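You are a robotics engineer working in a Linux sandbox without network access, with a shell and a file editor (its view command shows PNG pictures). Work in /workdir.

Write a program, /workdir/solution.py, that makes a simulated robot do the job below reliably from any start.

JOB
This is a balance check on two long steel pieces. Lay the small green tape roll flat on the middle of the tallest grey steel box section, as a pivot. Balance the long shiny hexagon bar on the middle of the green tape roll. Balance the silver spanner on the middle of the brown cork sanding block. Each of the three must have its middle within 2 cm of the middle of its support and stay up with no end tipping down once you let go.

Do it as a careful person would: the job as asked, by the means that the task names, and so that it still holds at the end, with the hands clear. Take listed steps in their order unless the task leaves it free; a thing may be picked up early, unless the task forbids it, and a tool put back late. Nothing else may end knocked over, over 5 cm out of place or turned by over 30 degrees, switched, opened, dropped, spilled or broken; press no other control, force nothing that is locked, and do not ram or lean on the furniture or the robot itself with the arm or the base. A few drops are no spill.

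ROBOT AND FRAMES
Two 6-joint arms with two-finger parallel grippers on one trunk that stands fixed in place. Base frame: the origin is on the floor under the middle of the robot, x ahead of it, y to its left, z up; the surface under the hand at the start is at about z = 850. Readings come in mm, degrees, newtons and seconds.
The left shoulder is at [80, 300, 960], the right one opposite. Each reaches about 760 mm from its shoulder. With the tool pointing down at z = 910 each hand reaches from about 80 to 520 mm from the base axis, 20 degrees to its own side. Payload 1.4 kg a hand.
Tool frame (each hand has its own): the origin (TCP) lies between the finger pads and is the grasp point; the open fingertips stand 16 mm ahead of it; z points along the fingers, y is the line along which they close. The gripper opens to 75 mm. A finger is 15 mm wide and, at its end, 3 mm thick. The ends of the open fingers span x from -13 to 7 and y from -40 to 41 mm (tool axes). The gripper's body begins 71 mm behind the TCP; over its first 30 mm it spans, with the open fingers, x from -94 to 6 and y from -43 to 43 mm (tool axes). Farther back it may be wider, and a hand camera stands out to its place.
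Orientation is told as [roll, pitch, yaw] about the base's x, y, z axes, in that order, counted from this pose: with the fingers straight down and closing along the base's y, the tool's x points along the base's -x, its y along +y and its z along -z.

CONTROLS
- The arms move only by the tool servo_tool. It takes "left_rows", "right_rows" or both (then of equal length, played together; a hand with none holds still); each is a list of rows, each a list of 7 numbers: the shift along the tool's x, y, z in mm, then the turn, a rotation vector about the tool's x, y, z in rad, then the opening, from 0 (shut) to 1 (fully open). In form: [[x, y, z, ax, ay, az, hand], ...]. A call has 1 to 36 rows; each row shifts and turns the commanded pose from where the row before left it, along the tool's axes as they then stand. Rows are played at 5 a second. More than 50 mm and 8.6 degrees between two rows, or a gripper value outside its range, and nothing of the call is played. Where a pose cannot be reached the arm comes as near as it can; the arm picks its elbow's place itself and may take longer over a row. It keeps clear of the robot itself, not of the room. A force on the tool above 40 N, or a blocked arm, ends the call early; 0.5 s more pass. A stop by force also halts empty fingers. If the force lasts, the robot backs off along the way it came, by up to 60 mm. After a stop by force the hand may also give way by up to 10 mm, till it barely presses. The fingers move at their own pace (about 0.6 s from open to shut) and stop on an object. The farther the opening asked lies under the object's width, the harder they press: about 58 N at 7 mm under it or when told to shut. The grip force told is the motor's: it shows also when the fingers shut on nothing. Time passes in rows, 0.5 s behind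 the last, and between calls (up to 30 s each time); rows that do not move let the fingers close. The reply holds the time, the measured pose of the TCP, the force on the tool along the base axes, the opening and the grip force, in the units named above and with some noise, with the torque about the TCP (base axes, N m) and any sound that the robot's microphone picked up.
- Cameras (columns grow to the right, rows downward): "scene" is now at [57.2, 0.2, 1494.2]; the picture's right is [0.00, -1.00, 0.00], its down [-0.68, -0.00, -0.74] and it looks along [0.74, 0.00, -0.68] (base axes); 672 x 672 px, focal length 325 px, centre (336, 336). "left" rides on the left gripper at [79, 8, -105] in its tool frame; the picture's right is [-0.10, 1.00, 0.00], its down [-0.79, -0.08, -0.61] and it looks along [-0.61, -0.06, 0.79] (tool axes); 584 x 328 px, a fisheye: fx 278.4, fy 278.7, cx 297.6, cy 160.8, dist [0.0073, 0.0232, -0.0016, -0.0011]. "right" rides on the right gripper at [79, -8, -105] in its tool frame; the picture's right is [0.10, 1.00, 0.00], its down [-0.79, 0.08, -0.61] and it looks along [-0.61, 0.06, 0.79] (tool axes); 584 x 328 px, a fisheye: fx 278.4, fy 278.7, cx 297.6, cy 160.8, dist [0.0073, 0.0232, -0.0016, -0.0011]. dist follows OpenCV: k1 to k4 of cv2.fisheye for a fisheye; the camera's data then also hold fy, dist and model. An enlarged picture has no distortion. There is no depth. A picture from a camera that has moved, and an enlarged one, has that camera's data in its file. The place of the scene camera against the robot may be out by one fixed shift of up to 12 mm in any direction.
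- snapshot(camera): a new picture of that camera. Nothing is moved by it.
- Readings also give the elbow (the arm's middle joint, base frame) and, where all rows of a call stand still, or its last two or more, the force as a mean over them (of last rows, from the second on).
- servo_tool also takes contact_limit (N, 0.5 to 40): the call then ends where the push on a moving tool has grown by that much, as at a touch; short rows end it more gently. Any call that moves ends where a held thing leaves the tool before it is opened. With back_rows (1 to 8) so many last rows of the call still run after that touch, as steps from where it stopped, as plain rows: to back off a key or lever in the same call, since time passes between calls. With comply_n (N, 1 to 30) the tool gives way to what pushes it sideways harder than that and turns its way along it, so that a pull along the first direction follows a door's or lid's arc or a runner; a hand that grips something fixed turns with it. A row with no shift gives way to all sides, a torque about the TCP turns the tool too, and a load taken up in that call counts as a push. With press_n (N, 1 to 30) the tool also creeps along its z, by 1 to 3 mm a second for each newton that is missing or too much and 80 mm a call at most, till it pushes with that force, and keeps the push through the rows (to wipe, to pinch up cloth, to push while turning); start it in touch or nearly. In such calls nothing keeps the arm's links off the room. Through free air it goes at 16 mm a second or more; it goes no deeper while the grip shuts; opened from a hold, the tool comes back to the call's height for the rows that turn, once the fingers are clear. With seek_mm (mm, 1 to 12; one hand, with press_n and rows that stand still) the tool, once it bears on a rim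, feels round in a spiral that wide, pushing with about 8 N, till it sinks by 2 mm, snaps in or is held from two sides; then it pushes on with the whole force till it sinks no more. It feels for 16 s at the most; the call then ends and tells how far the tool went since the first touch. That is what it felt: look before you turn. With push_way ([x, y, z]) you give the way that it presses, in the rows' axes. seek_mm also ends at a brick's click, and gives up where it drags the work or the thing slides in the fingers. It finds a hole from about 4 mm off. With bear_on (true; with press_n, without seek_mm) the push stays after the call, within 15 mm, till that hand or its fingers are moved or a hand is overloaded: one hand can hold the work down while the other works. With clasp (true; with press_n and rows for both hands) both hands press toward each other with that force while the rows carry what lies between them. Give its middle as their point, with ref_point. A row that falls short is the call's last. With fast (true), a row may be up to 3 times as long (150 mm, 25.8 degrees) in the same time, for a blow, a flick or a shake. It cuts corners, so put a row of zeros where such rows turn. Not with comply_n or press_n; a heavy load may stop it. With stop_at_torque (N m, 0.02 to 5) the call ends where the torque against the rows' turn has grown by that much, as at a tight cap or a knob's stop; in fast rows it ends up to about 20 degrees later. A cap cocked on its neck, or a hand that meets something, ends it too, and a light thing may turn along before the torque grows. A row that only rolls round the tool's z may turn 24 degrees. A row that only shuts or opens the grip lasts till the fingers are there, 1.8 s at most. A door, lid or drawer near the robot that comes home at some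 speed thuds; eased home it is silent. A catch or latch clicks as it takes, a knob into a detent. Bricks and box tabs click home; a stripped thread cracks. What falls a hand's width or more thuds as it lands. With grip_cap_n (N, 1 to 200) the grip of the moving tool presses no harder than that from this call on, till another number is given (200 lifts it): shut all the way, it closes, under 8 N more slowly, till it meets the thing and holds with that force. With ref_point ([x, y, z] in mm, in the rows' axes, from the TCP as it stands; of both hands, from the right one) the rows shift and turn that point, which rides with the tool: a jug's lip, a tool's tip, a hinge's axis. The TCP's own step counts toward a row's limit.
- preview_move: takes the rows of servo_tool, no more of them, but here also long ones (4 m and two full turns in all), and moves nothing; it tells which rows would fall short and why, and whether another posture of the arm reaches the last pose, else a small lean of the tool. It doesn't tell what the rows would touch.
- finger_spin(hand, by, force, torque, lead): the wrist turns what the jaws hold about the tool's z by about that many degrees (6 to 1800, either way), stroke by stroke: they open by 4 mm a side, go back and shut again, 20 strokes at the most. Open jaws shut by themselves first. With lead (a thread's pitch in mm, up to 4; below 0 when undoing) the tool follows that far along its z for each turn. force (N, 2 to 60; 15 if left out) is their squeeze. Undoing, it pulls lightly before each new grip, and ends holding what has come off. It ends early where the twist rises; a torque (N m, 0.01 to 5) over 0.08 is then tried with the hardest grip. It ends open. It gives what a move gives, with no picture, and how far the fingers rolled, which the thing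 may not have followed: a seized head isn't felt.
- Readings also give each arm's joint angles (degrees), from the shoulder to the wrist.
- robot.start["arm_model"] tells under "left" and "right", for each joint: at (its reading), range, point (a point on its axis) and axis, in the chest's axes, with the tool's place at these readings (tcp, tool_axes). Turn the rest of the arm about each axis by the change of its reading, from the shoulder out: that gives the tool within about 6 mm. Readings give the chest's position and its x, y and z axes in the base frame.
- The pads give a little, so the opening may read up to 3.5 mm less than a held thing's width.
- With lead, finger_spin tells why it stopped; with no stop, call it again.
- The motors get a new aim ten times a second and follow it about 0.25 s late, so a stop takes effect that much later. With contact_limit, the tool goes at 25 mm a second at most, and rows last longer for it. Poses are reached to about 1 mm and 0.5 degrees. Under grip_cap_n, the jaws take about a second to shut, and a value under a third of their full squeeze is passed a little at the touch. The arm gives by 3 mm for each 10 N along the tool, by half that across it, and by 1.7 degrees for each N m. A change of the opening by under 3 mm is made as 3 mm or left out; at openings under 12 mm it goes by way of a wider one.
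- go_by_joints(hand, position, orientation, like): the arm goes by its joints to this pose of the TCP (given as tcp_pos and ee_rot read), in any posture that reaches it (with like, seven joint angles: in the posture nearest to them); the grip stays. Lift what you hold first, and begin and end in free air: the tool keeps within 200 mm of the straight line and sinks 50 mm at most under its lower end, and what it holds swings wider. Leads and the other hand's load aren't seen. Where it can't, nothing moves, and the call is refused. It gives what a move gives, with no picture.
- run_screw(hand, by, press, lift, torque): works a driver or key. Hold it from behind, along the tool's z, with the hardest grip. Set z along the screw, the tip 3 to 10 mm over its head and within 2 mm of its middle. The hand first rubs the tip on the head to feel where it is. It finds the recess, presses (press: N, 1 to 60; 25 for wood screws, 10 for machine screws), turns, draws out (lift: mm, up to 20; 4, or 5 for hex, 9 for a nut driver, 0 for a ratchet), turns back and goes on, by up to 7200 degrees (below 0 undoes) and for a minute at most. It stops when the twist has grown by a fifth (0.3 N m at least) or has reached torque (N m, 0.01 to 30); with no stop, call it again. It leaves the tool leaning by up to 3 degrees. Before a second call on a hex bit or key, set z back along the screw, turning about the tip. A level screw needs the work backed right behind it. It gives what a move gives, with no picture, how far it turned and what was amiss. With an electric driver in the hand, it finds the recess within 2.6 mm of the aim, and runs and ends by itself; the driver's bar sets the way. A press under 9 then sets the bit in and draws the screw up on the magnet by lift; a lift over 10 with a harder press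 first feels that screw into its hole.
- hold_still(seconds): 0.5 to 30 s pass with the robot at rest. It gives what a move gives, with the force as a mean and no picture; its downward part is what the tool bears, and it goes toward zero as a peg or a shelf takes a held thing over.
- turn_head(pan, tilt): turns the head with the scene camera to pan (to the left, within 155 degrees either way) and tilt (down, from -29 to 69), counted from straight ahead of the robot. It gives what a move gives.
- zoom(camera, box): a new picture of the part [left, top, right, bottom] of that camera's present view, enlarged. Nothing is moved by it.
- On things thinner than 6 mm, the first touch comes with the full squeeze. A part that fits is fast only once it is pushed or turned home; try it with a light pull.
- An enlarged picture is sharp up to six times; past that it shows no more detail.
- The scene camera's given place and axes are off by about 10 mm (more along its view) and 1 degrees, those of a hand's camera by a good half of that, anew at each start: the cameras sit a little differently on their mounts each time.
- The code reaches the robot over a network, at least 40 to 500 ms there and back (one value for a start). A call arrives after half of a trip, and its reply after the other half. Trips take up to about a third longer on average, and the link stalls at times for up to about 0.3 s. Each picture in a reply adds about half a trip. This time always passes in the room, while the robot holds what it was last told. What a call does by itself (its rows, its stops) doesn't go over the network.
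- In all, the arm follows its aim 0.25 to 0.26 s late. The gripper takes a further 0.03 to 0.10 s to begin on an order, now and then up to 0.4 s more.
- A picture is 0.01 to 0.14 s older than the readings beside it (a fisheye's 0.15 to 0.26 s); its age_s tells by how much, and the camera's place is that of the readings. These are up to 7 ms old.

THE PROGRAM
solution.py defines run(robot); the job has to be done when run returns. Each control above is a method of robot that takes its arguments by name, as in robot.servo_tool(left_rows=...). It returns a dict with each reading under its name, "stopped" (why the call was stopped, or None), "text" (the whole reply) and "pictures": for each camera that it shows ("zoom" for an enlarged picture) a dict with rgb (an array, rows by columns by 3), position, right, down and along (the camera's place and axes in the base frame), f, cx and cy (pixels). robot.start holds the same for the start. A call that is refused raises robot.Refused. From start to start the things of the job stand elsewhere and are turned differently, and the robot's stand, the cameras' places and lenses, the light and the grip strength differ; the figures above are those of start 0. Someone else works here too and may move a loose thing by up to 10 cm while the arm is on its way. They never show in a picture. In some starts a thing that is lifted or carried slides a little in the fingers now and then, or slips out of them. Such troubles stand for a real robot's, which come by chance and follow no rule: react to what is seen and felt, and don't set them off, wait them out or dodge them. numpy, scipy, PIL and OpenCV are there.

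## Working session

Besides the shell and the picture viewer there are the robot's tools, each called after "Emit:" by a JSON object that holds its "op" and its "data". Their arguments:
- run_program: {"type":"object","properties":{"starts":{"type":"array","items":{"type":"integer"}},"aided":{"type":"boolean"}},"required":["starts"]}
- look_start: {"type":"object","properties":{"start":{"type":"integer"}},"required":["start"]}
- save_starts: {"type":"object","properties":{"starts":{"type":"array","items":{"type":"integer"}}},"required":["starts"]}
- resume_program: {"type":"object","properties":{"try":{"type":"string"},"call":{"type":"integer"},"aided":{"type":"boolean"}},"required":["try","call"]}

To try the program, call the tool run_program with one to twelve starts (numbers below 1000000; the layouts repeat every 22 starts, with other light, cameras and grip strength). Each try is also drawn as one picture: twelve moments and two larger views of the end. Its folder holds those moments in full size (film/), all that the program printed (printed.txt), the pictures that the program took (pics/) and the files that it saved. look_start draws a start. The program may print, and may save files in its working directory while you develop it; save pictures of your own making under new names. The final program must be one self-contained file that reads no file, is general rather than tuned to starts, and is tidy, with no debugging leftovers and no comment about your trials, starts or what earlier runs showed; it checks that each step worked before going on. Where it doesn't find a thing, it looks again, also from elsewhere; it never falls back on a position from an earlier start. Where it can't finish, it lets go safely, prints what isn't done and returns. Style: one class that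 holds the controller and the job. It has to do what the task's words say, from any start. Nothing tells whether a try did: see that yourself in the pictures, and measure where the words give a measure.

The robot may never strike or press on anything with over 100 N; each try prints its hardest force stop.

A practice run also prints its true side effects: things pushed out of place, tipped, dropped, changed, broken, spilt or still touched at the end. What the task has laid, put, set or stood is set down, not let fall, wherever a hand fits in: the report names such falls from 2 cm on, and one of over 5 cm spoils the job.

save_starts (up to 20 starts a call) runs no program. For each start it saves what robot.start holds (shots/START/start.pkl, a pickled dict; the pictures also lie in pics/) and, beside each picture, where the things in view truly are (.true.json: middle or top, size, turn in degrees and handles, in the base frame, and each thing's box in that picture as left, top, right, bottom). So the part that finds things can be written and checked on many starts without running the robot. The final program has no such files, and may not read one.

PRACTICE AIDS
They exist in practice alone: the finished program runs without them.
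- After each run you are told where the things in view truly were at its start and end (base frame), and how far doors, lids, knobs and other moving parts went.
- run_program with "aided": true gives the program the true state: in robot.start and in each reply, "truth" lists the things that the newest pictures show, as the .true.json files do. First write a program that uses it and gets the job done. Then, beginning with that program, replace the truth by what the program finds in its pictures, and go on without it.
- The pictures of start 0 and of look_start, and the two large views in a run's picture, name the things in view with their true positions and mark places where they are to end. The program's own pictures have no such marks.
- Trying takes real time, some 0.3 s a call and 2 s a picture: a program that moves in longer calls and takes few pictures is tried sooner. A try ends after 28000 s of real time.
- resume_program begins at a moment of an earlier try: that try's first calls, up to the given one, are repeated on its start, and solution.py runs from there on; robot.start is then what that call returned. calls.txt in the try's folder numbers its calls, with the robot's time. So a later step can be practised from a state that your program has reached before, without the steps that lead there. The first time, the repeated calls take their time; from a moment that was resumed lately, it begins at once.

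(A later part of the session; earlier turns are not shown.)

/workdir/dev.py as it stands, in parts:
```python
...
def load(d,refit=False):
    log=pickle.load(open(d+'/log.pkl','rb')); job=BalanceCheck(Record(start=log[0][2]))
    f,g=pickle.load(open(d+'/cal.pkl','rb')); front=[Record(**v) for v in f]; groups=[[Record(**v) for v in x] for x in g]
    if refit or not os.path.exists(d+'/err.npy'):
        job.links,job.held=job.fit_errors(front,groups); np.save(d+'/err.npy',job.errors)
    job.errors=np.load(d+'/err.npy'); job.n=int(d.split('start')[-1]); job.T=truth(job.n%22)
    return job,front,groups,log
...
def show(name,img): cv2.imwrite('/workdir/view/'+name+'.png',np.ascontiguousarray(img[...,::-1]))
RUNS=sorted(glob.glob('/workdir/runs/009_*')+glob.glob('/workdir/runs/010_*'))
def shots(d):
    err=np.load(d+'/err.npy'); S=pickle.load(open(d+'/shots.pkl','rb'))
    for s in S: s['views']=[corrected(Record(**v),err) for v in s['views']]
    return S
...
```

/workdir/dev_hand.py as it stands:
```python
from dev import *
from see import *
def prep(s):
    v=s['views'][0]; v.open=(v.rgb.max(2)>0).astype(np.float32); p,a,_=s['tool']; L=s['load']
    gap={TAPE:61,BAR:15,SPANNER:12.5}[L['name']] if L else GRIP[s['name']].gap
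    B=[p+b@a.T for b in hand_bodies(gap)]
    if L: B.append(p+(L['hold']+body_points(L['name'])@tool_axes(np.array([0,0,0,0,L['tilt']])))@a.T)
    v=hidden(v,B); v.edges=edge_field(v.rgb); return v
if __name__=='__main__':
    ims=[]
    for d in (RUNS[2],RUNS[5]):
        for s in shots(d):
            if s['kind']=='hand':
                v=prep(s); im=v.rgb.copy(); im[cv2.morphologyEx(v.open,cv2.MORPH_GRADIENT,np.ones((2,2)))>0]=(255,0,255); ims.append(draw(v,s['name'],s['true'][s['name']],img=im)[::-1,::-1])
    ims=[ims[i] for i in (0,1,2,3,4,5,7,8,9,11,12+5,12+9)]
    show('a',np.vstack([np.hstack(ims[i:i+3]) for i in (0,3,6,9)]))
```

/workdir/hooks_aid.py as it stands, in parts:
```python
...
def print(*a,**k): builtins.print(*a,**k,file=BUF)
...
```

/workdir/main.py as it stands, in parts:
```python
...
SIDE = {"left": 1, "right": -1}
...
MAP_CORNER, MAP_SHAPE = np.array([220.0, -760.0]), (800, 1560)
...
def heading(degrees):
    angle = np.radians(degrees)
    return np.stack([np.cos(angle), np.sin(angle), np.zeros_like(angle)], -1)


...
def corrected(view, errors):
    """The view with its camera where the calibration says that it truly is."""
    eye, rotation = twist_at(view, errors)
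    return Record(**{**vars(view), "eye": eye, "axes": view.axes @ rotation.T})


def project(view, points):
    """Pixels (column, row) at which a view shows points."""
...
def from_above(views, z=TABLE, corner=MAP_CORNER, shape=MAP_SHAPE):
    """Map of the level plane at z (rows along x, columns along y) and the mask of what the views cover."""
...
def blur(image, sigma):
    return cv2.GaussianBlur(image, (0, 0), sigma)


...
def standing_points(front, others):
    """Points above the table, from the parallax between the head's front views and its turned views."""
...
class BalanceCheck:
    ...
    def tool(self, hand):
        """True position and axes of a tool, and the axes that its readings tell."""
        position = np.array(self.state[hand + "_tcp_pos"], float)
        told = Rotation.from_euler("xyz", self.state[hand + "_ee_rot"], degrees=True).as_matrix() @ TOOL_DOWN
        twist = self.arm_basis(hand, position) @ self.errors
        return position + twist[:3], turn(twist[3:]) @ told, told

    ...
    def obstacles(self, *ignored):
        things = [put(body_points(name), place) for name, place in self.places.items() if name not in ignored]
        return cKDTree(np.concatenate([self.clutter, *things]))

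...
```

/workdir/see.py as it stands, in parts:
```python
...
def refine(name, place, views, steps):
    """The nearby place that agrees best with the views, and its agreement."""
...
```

View /workdir/view/a.png

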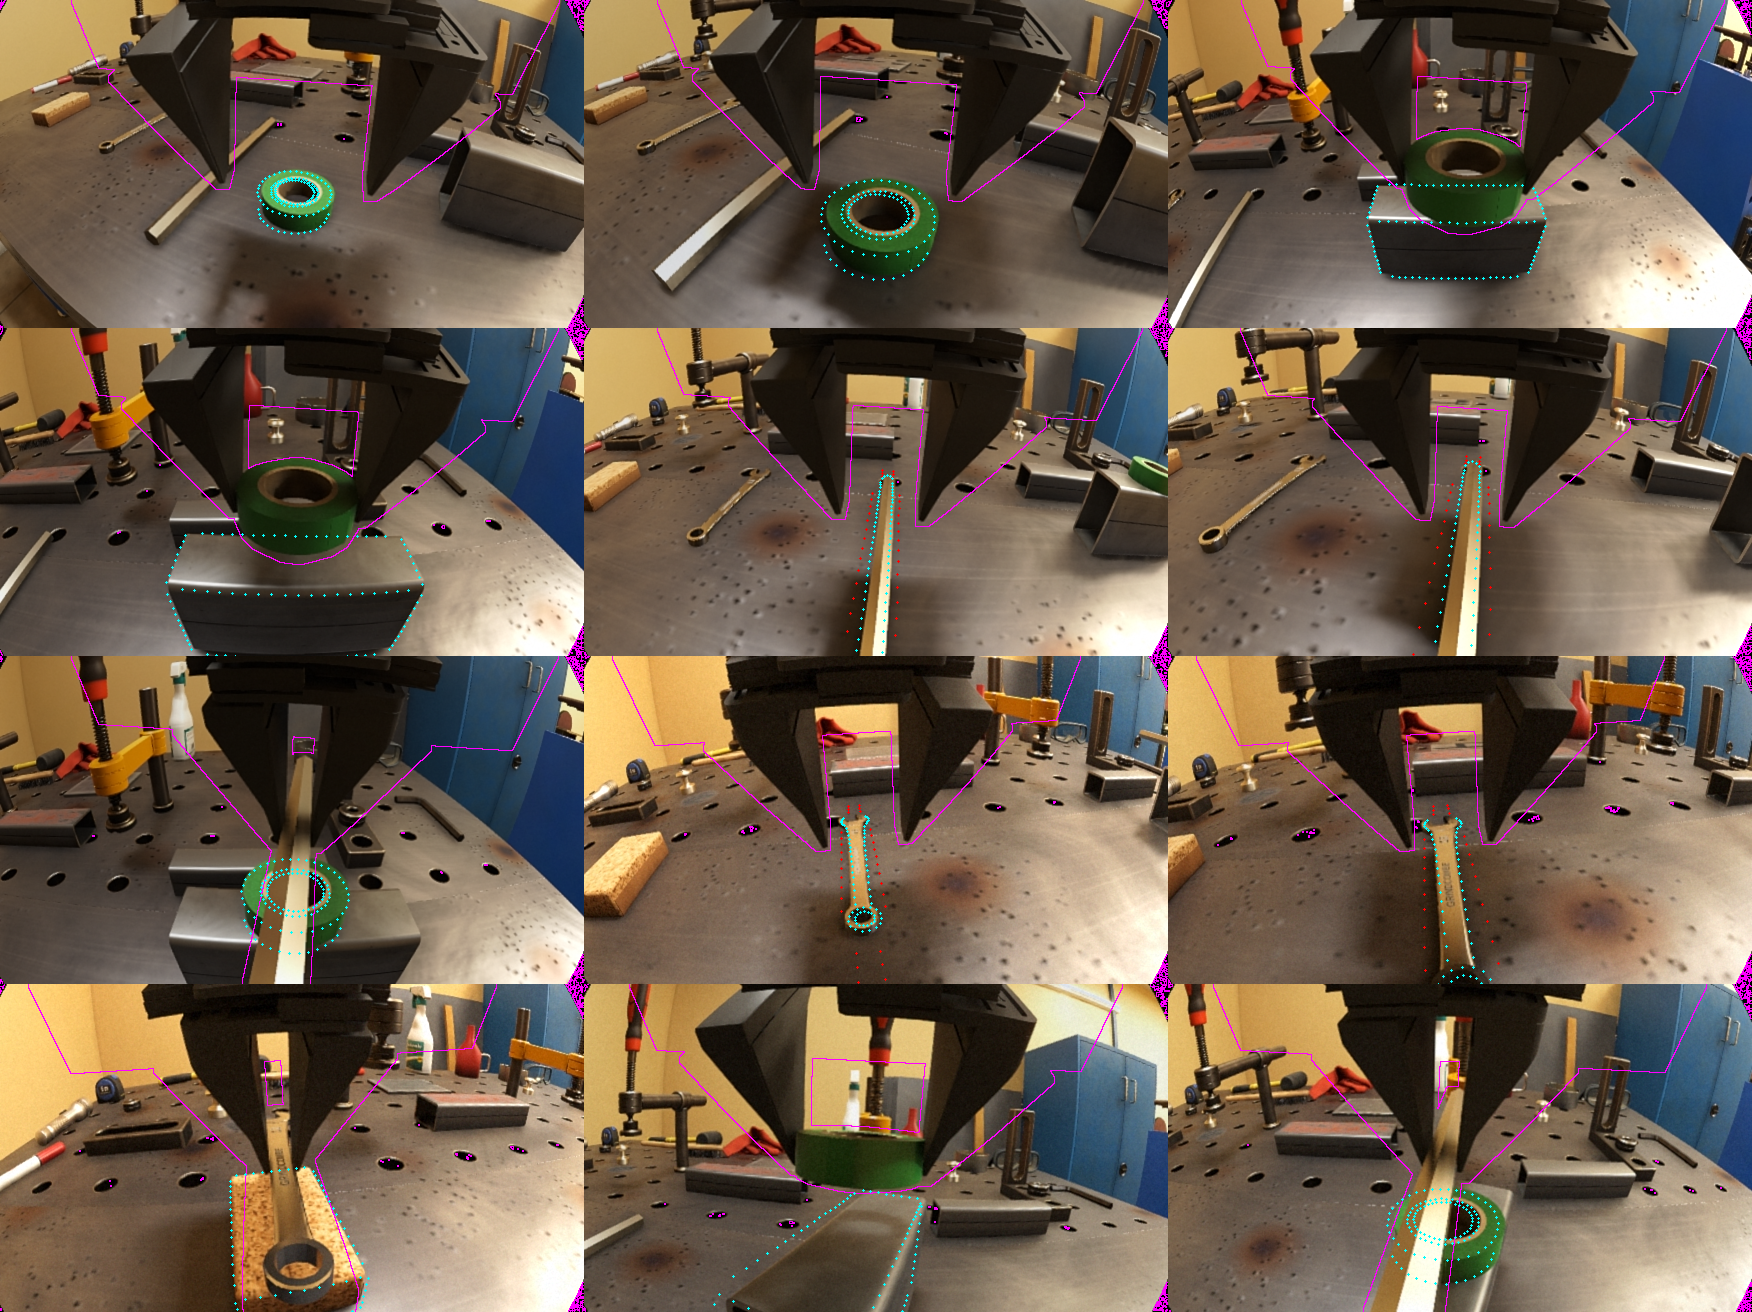

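```bash
cd /workdir && cat > dev_hand2.py <<'EOF'
from dev_hand import *
from multiprocessing import Pool
cv2.setNumThreads(1)
def one(d):
    out=[]; rng=np.random.default_rng(0); prev=None; k=0
    for s in shots(d):
        if s['kind']!='hand': prev=None; continue
        key=(s['name'],bool(s['load'])); k=1 if key==prev else 0; prev=key
        v=prep(s); n=s['name']; T=s['true'][n]; p,a,_=s['tool']; f=a[:,1]; side=np.r_[f[:2],0]; fwd=np.array([f[1],-f[0],0])
        good=[refine(n,T+rng.normal(size=4)*[3,3,0,1],[v],(3,2,1)) for _ in range(3)]
        bad=[]
        for _ in range(12):
            P=T+np.r_[rng.uniform(30,100)*heading(np.array(rng.uniform(0,360))),0]; r=refine(n,P,[v],(3,2,1))
            if np.linalg.norm(r[0][:2]-T[:2])>12: bad.append(r[1])
        for g in good: out.append((key,k,d[-3:],(g[0][:3]-T[:3])@fwd,(g[0][:3]-T[:3])@side,g[0][3]-T[3],g[1],bad))
    return out
if __name__=='__main__':
    O=sum(Pool(2).map(one,RUNS),[])
    for key in sorted({(o[0],o[1]) for o in O}):
        X=[o for o in O if (o[0],o[1])==key]; E=np.array([o[3:7] for o in X]); B=np.concatenate([o[7] for o in X])
        print(key,'fwd,side,yaw mean',E[:,:3].mean(0).round(1),'sd',E[:,:3].std(0).round(1),'max',np.abs(E[:,:3]).max(0).round(0),'score',np.percentile(E[:,3],[0,10,50]).round(2),'moved',np.percentile(B,[50,90,97,100]).round(2),X[E[:,3].argmin()][2])
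EOF
export OMP_NUM_THREADS=1 OPENBLAS_NUM_THREADS=1; time python dev_hand2.py
```

```text
(('cork block', True), 0) fwd,side,yaw mean [ 1.3  0.9 -0. ] sd [1.2 1.3 1.1] max [3. 4. 3.] score [0.26 0.28 0.52] moved [0.08 0.15 0.2  0.4 ] 118
(('cork block', True), 1) fwd,side,yaw mean [ 1.3  0.9 -0.2] sd [1.7 1.4 0.9] max [5. 4. 2.] score [0.6  0.62 0.72] moved [0.08 0.21 0.28 0.4 ] 113
(('hexagon bar', False), 0) fwd,side,yaw mean [ 5.6 -1.7 -0.1] sd [3.5 1.2 0.4] max [13.  4.  1.] score [0.73 0.75 0.84] moved [0.04 0.54 0.65 0.78] 121
(('hexagon bar', False), 1) fwd,side,yaw mean [11.7 -1.3 -0.1] sd [10.2  2.6  0.5] max [37.  8.  2.] score [0.2  0.6  0.84] moved [0.05 0.24 0.64 0.89] 135
(('spanner', False), 0) fwd,side,yaw mean [ 1.2  0.8 -0.1] sd [1.5 1.2 0.4] max [4. 3. 1.] score [0.67 0.7  0.77] moved [0.03 0.12 0.21 0.33] 120
(('spanner', False), 1) fwd,side,yaw mean [ 1.7  0.7 -0.1] sd [1.2 1.4 0.4] max [5. 3. 1.] score [0.66 0.68 0.76] moved [0.05 0.16 0.23 0.42] 120
(('tall box section', True), 0) fwd,side,yaw mean [ 0.5 -1.9  0.2] sd [1.9 1.8 0.7] max [4. 5. 2.] score [0.67 0.74 0.81] moved [0.11 0.27 0.35 0.43] 117
(('tall box section', True), 1) fwd,side,yaw mean [ 0.5 -2.2 -0.1] sd [3.5 2.  1.2] max [14.  6.  3.] score [0.13 0.39 0.65] moved [0.11 0.22 0.33 0.4 ] 115
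(('tape roll', False), 0) fwd,side,yaw mean [ 1.6 -1.6  0.3] sd [1.2 2.  0.8] max [4. 4. 2.] score [0.93 0.93 0.95] moved [0.08 0.15 0.21 0.33] 119
(('tape roll', False), 1) fwd,side,yaw mean [ 2.  -0.9  1.2] sd [1.5 1.8 0.7] max [4. 4. 2.] score [0.47 0.81 0.9 ] moved [0.08 0.21 0.3  0.47] 112
(('tape roll', True), 0) fwd,side,yaw mean [ 3.6 -1.5 -0.2] sd [3.2 2.1 0.4] max [12.  5.  1.] score [0.23 0.27 0.48] moved [0.1  0.2  0.26 0.33] 115
(('tape roll', True), 1) fwd,side,yaw mean [ 4.3 -1.7 -0.1] sd [3.1 2.6 0.8] max [13.  7.  1.] score [0.16 0.39 0.68] moved [0.09 0.21 0.27 0.32] 122
real	0m12.772s
user	0m23.006s
sys	0m0.678s
```

```bash
cd /workdir && for d in runs/009_* runs/010_*; do echo -n "${d: -3} "; grep -h inhand $d/out.txt | awk '{$1="";print}' | sed 's/tape roll/T/;s/hexagon bar/B/;s/spanner/S/' | tr -s ' ' | awk 'NR%2==0' | tr '\n' '|'; echo; done; cat runs/010_start115/out.txt | tail -22; cat runs/010_start115/printed.txt | tail -20
```

```text
112  T [-1.2 2.7 0.7] 1 59.4| B [-3. 2.7 2.5] 1 13.3| S [-0.3 -0.6 0.8] 2 12.5|
113  T [ 5.3 2.1 -2.9] 0 59.5| S [5.6 5.1 0.2] 2 12.4|
114  T [-0.9 1.4 0.8] 1 60.1| B [-0.9 1.3 0.7] 1 13.7| S [-0.8 -0.3 0.4] 1 12.5|
115  T [-0.4 4.8 -1.3] 0 59.8| B [-1.5 2.7 -0.1] 1 13.6| S [ 0.4 -1.6 1.5] 179 12.2|
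116  T [-1.6 3.2 1.6] 1 59.9| B [-1.7 5.4 1.5] 4 13.4| S [-1.6 -3. 0.2] 1 12.3|
117  T [-0.5 5.4 1.2] 1 61.2| B [-0.4 4.6 0.4] 2 13.5| S [-1.3 2.4 2.1] 1 12.3|
118  T [-0.3 4.4 -0.3] 0 60.4| B [-1.3 3.4 -0.8] 2 13.3| S [ 0.2 -3. 0.9] 2 12.4|
119  T [-1.4 6. 1.7] 1 60.9| B [-1.8 5.5 0.2] 2 13.6| S [-1.3 0.2 3.4] 2 12.2|
120  T [ 3.3 -1.2 1.5] 3 59.4| B [ 1.6 -0.6 3.6] 3 13.3| S [ 0.8 1.2 -2.2] 2 12.5|
121  T [-0.8 5.9 0.9] 0 61.2| B [-1.4 -4.9 8.4] 29 14.8| S [ 0.2 -3. -0.6] 2 12.5|
122  T [ 3. 5.9 -1.5] 0 60.7| B [6.8 3.7 1.1] 2 13.4| S [ 0.1 -1.2 0.9] 2 12.3|
123  T [-1.7 1.2 2.5] 1 59.3| B [0.2 2.4 0.9] 1 13.5| S [-0.2 -1.6 1.2] 1 12.5|
135  T [ 5.7 4.4 -1.8] 0 60.9| B [-5.5 1. 4.5] 1 13.2| S [ 2.7 -0.6 0.1] 2 12.3|
   inhand hexagon bar [-1.7  3.8 -0.5] 1 13.6
   inhand hexagon bar [-1.5  2.7 -0.1] 1 13.6
   lower True [ 4.3  0.9 -0.9 -0.2  0.9] n 9 Fz [-1.7, -4.5, -1.6, 0.7, 2.4]
  result [ 2.   9.  -0.5]
spanner left tilt 21 shift 0 az 0 spot None
   lower True [0.1 0.7 1.5 0.2 0.2] n 8 Fz [2.1, 3.8, 5.2, 5.9, 6.8]
SETBACK the spanner left the fingers
  result [-125.1 -137.2  -30. ]
spanner left tilt 21 shift 0 az 2 spot None
   lower True [ 0.2 -0.9  1.3 -0.   0.3] n 8 Fz [1.4, 2.1, 3.3, 5.6, 6.7]
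SETBACK the spanner left the fingers
  result [-134.1 -139.2  -30. ]
spanner left tilt 21 shift 0 az 3 spot None
   lower True [ 0.4 -0.2  1.4 -0.1 -0.1] n 8 Fz [0.8, 1.8, 2.8, 4.6, 6.3]
SETBACK the spanner left the fingers
  result [-129.  -176.3  -30. ]
spanner left tilt 21 shift 0 az 34 spot None
   lower True [ 0.1  0.2  1.3  0.1 -0.1] n 8 Fz [2.0, 1.6, 5.4, 5.4, 9.4]
   inhand spanner [-0.5 -1.8  1.1] 179 12.2
   inhand spanner [ 0.4 -1.6  1.5] 179 12.2
   lower True [ 1.2  0.8  0.8 -0.   0.2] n 9 Fz [0.2, 1.3, 3.0, 1.0, 2.9]
  result [ 3. -1. -2.]
[4.1, 9.2, 'the spanner left the fingers', 'the spanner left the fingers', 'the spanner left the fingers', 3.2]
```

```bash
cd /workdir && sed -n 272,305p main.py; cat > dev_tip.py <<'EOF'
from dev import *
from see import *
import re
for d in RUNS:
    job,front,groups,log=load(d); line=d[-3:]
    snaps=[i for i,(n,k,r) in enumerate(log) if n=='snapshot' and k.get('camera') in SIDE][:16]
    S=shots(d)
    for h,hand in enumerate(SIDE):
        V=[g[0] for g in groups[2+8*h:10+8*h]]; job.state=log[snaps[8*h+7]-1][2]; p,a,_=job.tool(hand); v=corrected(V[-1],job.errors)
        G=np.sort([blur(cv2.cvtColor(x.rgb,cv2.COLOR_RGB2GRAY).astype(np.float32),0.7) for x in V],0)[-3:].mean(0)
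        offs=[]
        for side in (-1,1):
            tip=p+a@[4.3,side*40.3,16]; c=project(v,tip); j,i=c.round().astype(int)
            patch=G[i-14:i+15,j-14:j+15]; dark=np.argwhere(patch<(patch.min()+np.median(patch))/2)
            top=dark[dark[:,0]<=dark[:,0].min()+1].mean(0)+[i-14.5,j-14]
            offs.append(((top[::-1]-c)/v.focal*np.linalg.norm(tip-v.eye))@v.axes[:2]@a)
        inh=[((s['true'][s['load']['name']][:3]-s['tool'][0])@s['tool'][1])[1] for s in S if s['kind']=='hand' and s['load'] and s['hand']==hand]
        cam=[]
        from dev_hand import prep
        for s in S:
            if s['kind']=='hand' and s['hand']==hand and not s['load']:
                T=s['true'][s['name']]; r=refine(s['name'],T,[prep(s)],(2,1.5,1,.5)); cam.append((T[:3]-r[0][:3])@s['tool'][1][:,1])
        line+=f' | {hand} tip {np.mean(offs,0).round(1)} diff {(offs[0]-offs[1])[1]:.1f} inhand-cam {np.median(inh)-np.median(cam) if inh and cam else np.nan:.1f}'
    print(line)
EOF
python dev_tip.py
```

```text
    # ------------------------------------------------------------ where the arms are

    def arm_basis(self, hand, point):
        """How the errors of an arm shift and turn a point that rides on its hand."""
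        arm, slot = self.arms[hand], SLOT[hand]
        basis = np.zeros((6, len(self.errors)))
        rotation, shift = np.eye(3), np.zeros(3)
        for column, joint in enumerate(JOINTS, slot + 6):
            axis, pivot = rotation @ arm.axes[joint], rotation @ arm.points[joint] + shift
            basis[:, column] = np.r_[np.cross(axis, point - pivot), axis]
            swing = turn(axis * np.radians(self.state[hand + "_joint angles"][joint] - arm.at[joint]))
            rotation, shift = swing @ rotation, swing @ (shift - pivot) + pivot
        basis[:, slot + 12:slot + 18] = np.eye(6)
        basis[:3, slot + 15:slot + 18] = np.cross(np.eye(3), point - arm.base).T
        return basis

    def tool(self, hand):
        """True position and axes of a tool, and the axes that its readings tell."""
        position = np.array(self.state[hand + "_tcp_pos"], float)
        told = Rotation.from_euler("xyz", self.state[hand + "_ee_rot"], degrees=True).as_matrix() @ TOOL_DOWN
        twist = self.arm_basis(hand, position) @ self.errors
        return position + twist[:3], turn(twist[3:]) @ told, told

    def pose(self, hand):
        position, axes, _ = self.tool(hand)
        return np.r_[position, np.degrees([np.arctan2(-axes[0, 1], axes[1, 1]), np.arctan2(-axes[2, 0], -axes[2, 2])])]

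    def polar(self, hand, pose):
        offset = pose[..., :2] - self.arms[hand].base[:2]
        bearing = np.degrees(np.arctan2(offset[..., 1], offset[..., 0]))
        return np.concatenate([np.stack([bearing, np.linalg.norm(offset, axis=-1)], -1), pose[..., 2:]], -1)

    def cartesian(self, hand, polar):
112 | left tip [-0.9 -0.8 -0.7] diff -0.3 inhand-cam -0.4 | right tip [ 1.  -0.2  0.8] diff 0.3 inhand-cam 1.4
113 | left tip [-1.3 -0.8 -1.1] diff -0.6 inhand-cam nan | right tip [-1.3 -0.4 -1. ] diff -0.9 inhand-cam 2.7
114 | left tip [ 0.8 -1.   0.6] diff -0.0 inhand-cam 0.5 | right tip [0.3 0.5 0.2] diff 0.2 inhand-cam -1.0
115 | left tip [ 0.6 -1.1  0.4] diff -0.3 inhand-cam -1.7 | right tip [-0.4  1.6 -0.4] diff -0.1 inhand-cam 1.8
116 | left tip [ 0.9 -0.8  0.7] diff 0.6 inhand-cam -1.8 | right tip [-1.8  1.9 -1.5] diff -0.5 inhand-cam 1.9
117 | left tip [-0.4 -0.3 -0.3] diff -0.1 inhand-cam 2.1 | right tip [-2.1  1.  -1.7] diff -0.8 inhand-cam 1.2
118 | left tip [-0.8 -1.  -0.7] diff -0.1 inhand-cam 0.3 | right tip [1.5 0.4 1.1] diff 0.9 inhand-cam 0.6
119 | left tip [-1.  -0.9 -0.9] diff -0.5 inhand-cam -0.1 | right tip [-1.4  1.1 -1.2] diff -0.3 inhand-cam 2.1
120 | left tip [-1.6  0.4 -1.2] diff -0.7 inhand-cam 3.1 | right tip [-1.1  1.  -0.9] diff -0.6 inhand-cam -2.7
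121 | left tip [ 1.9 -1.   1.4] diff -0.2 inhand-cam -3.8 | right tip [0.3 1.  0.1] diff 0.4 inhand-cam 2.0
122 | left tip [ 0.9 -0.9  0.6] diff 0.0 inhand-cam -0.1 | right tip [-1.6  1.8 -1.3] diff -0.9 inhand-cam 3.6
123 | left tip [-0.9 -1.4 -0.8] diff 0.1 inhand-cam 0.1 | right tip [0.2 0.7 0.1] diff 0.1 inhand-cam 0.6
135 | left tip [-1.1 -0.3 -0.9] diff -0.9 inhand-cam nan | right tip [-1.   0.4 -0.8] diff -0.2 inhand-cam 1.7
```

```bash
cd /workdir && cat > dev_cloud.py <<'EOF'
from dev import *
from multiprocessing import Pool
cv2.setNumThreads(1)
def one(d):
    job,front,groups,log=load(d); F=[corrected(v,job.errors) for v in front]
    P=standing_points(F,[[corrected(v,job.errors) for v in g] for g in groups[:2]])
    P=P[cKDTree(P).query_ball_point(P,14,return_length=True)>=70]
    job.places=shots(d)[0]['true']; P=P[job.obstacles().query(P)[0]>25]
    im=from_above(F)[0]//2
    for p in P[np.argsort(P[:,2])]:
        i,j=(p[:2]-MAP_CORNER).astype(int); c=cv2.applyColorMap(np.uint8([[np.clip((p[2]-850)*1.5,0,255)]]),cv2.COLORMAP_JET)[0,0][::-1]
        cv2.circle(im,(j,i),2,c.tolist(),-1)
    im=np.ascontiguousarray(im[:700][::-1,::-1]); cv2.putText(im,d[-3:],(10,60),0,2,(255,255,0),3)
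    return cv2.resize(im,None,fx=.4,fy=.4,interpolation=cv2.INTER_AREA)
if __name__=='__main__':
    ims=Pool(2).map(one,RUNS[:12]); show('a',np.vstack([np.hstack(ims[i:i+3]) for i in (0,3,6,9)]))
EOF
export OMP_NUM_THREADS=1 OPENBLAS_NUM_THREADS=1; time python dev_cloud.py
```

```text
real	2m57.387s
user	5m24.617s
sys	0m3.882s
```

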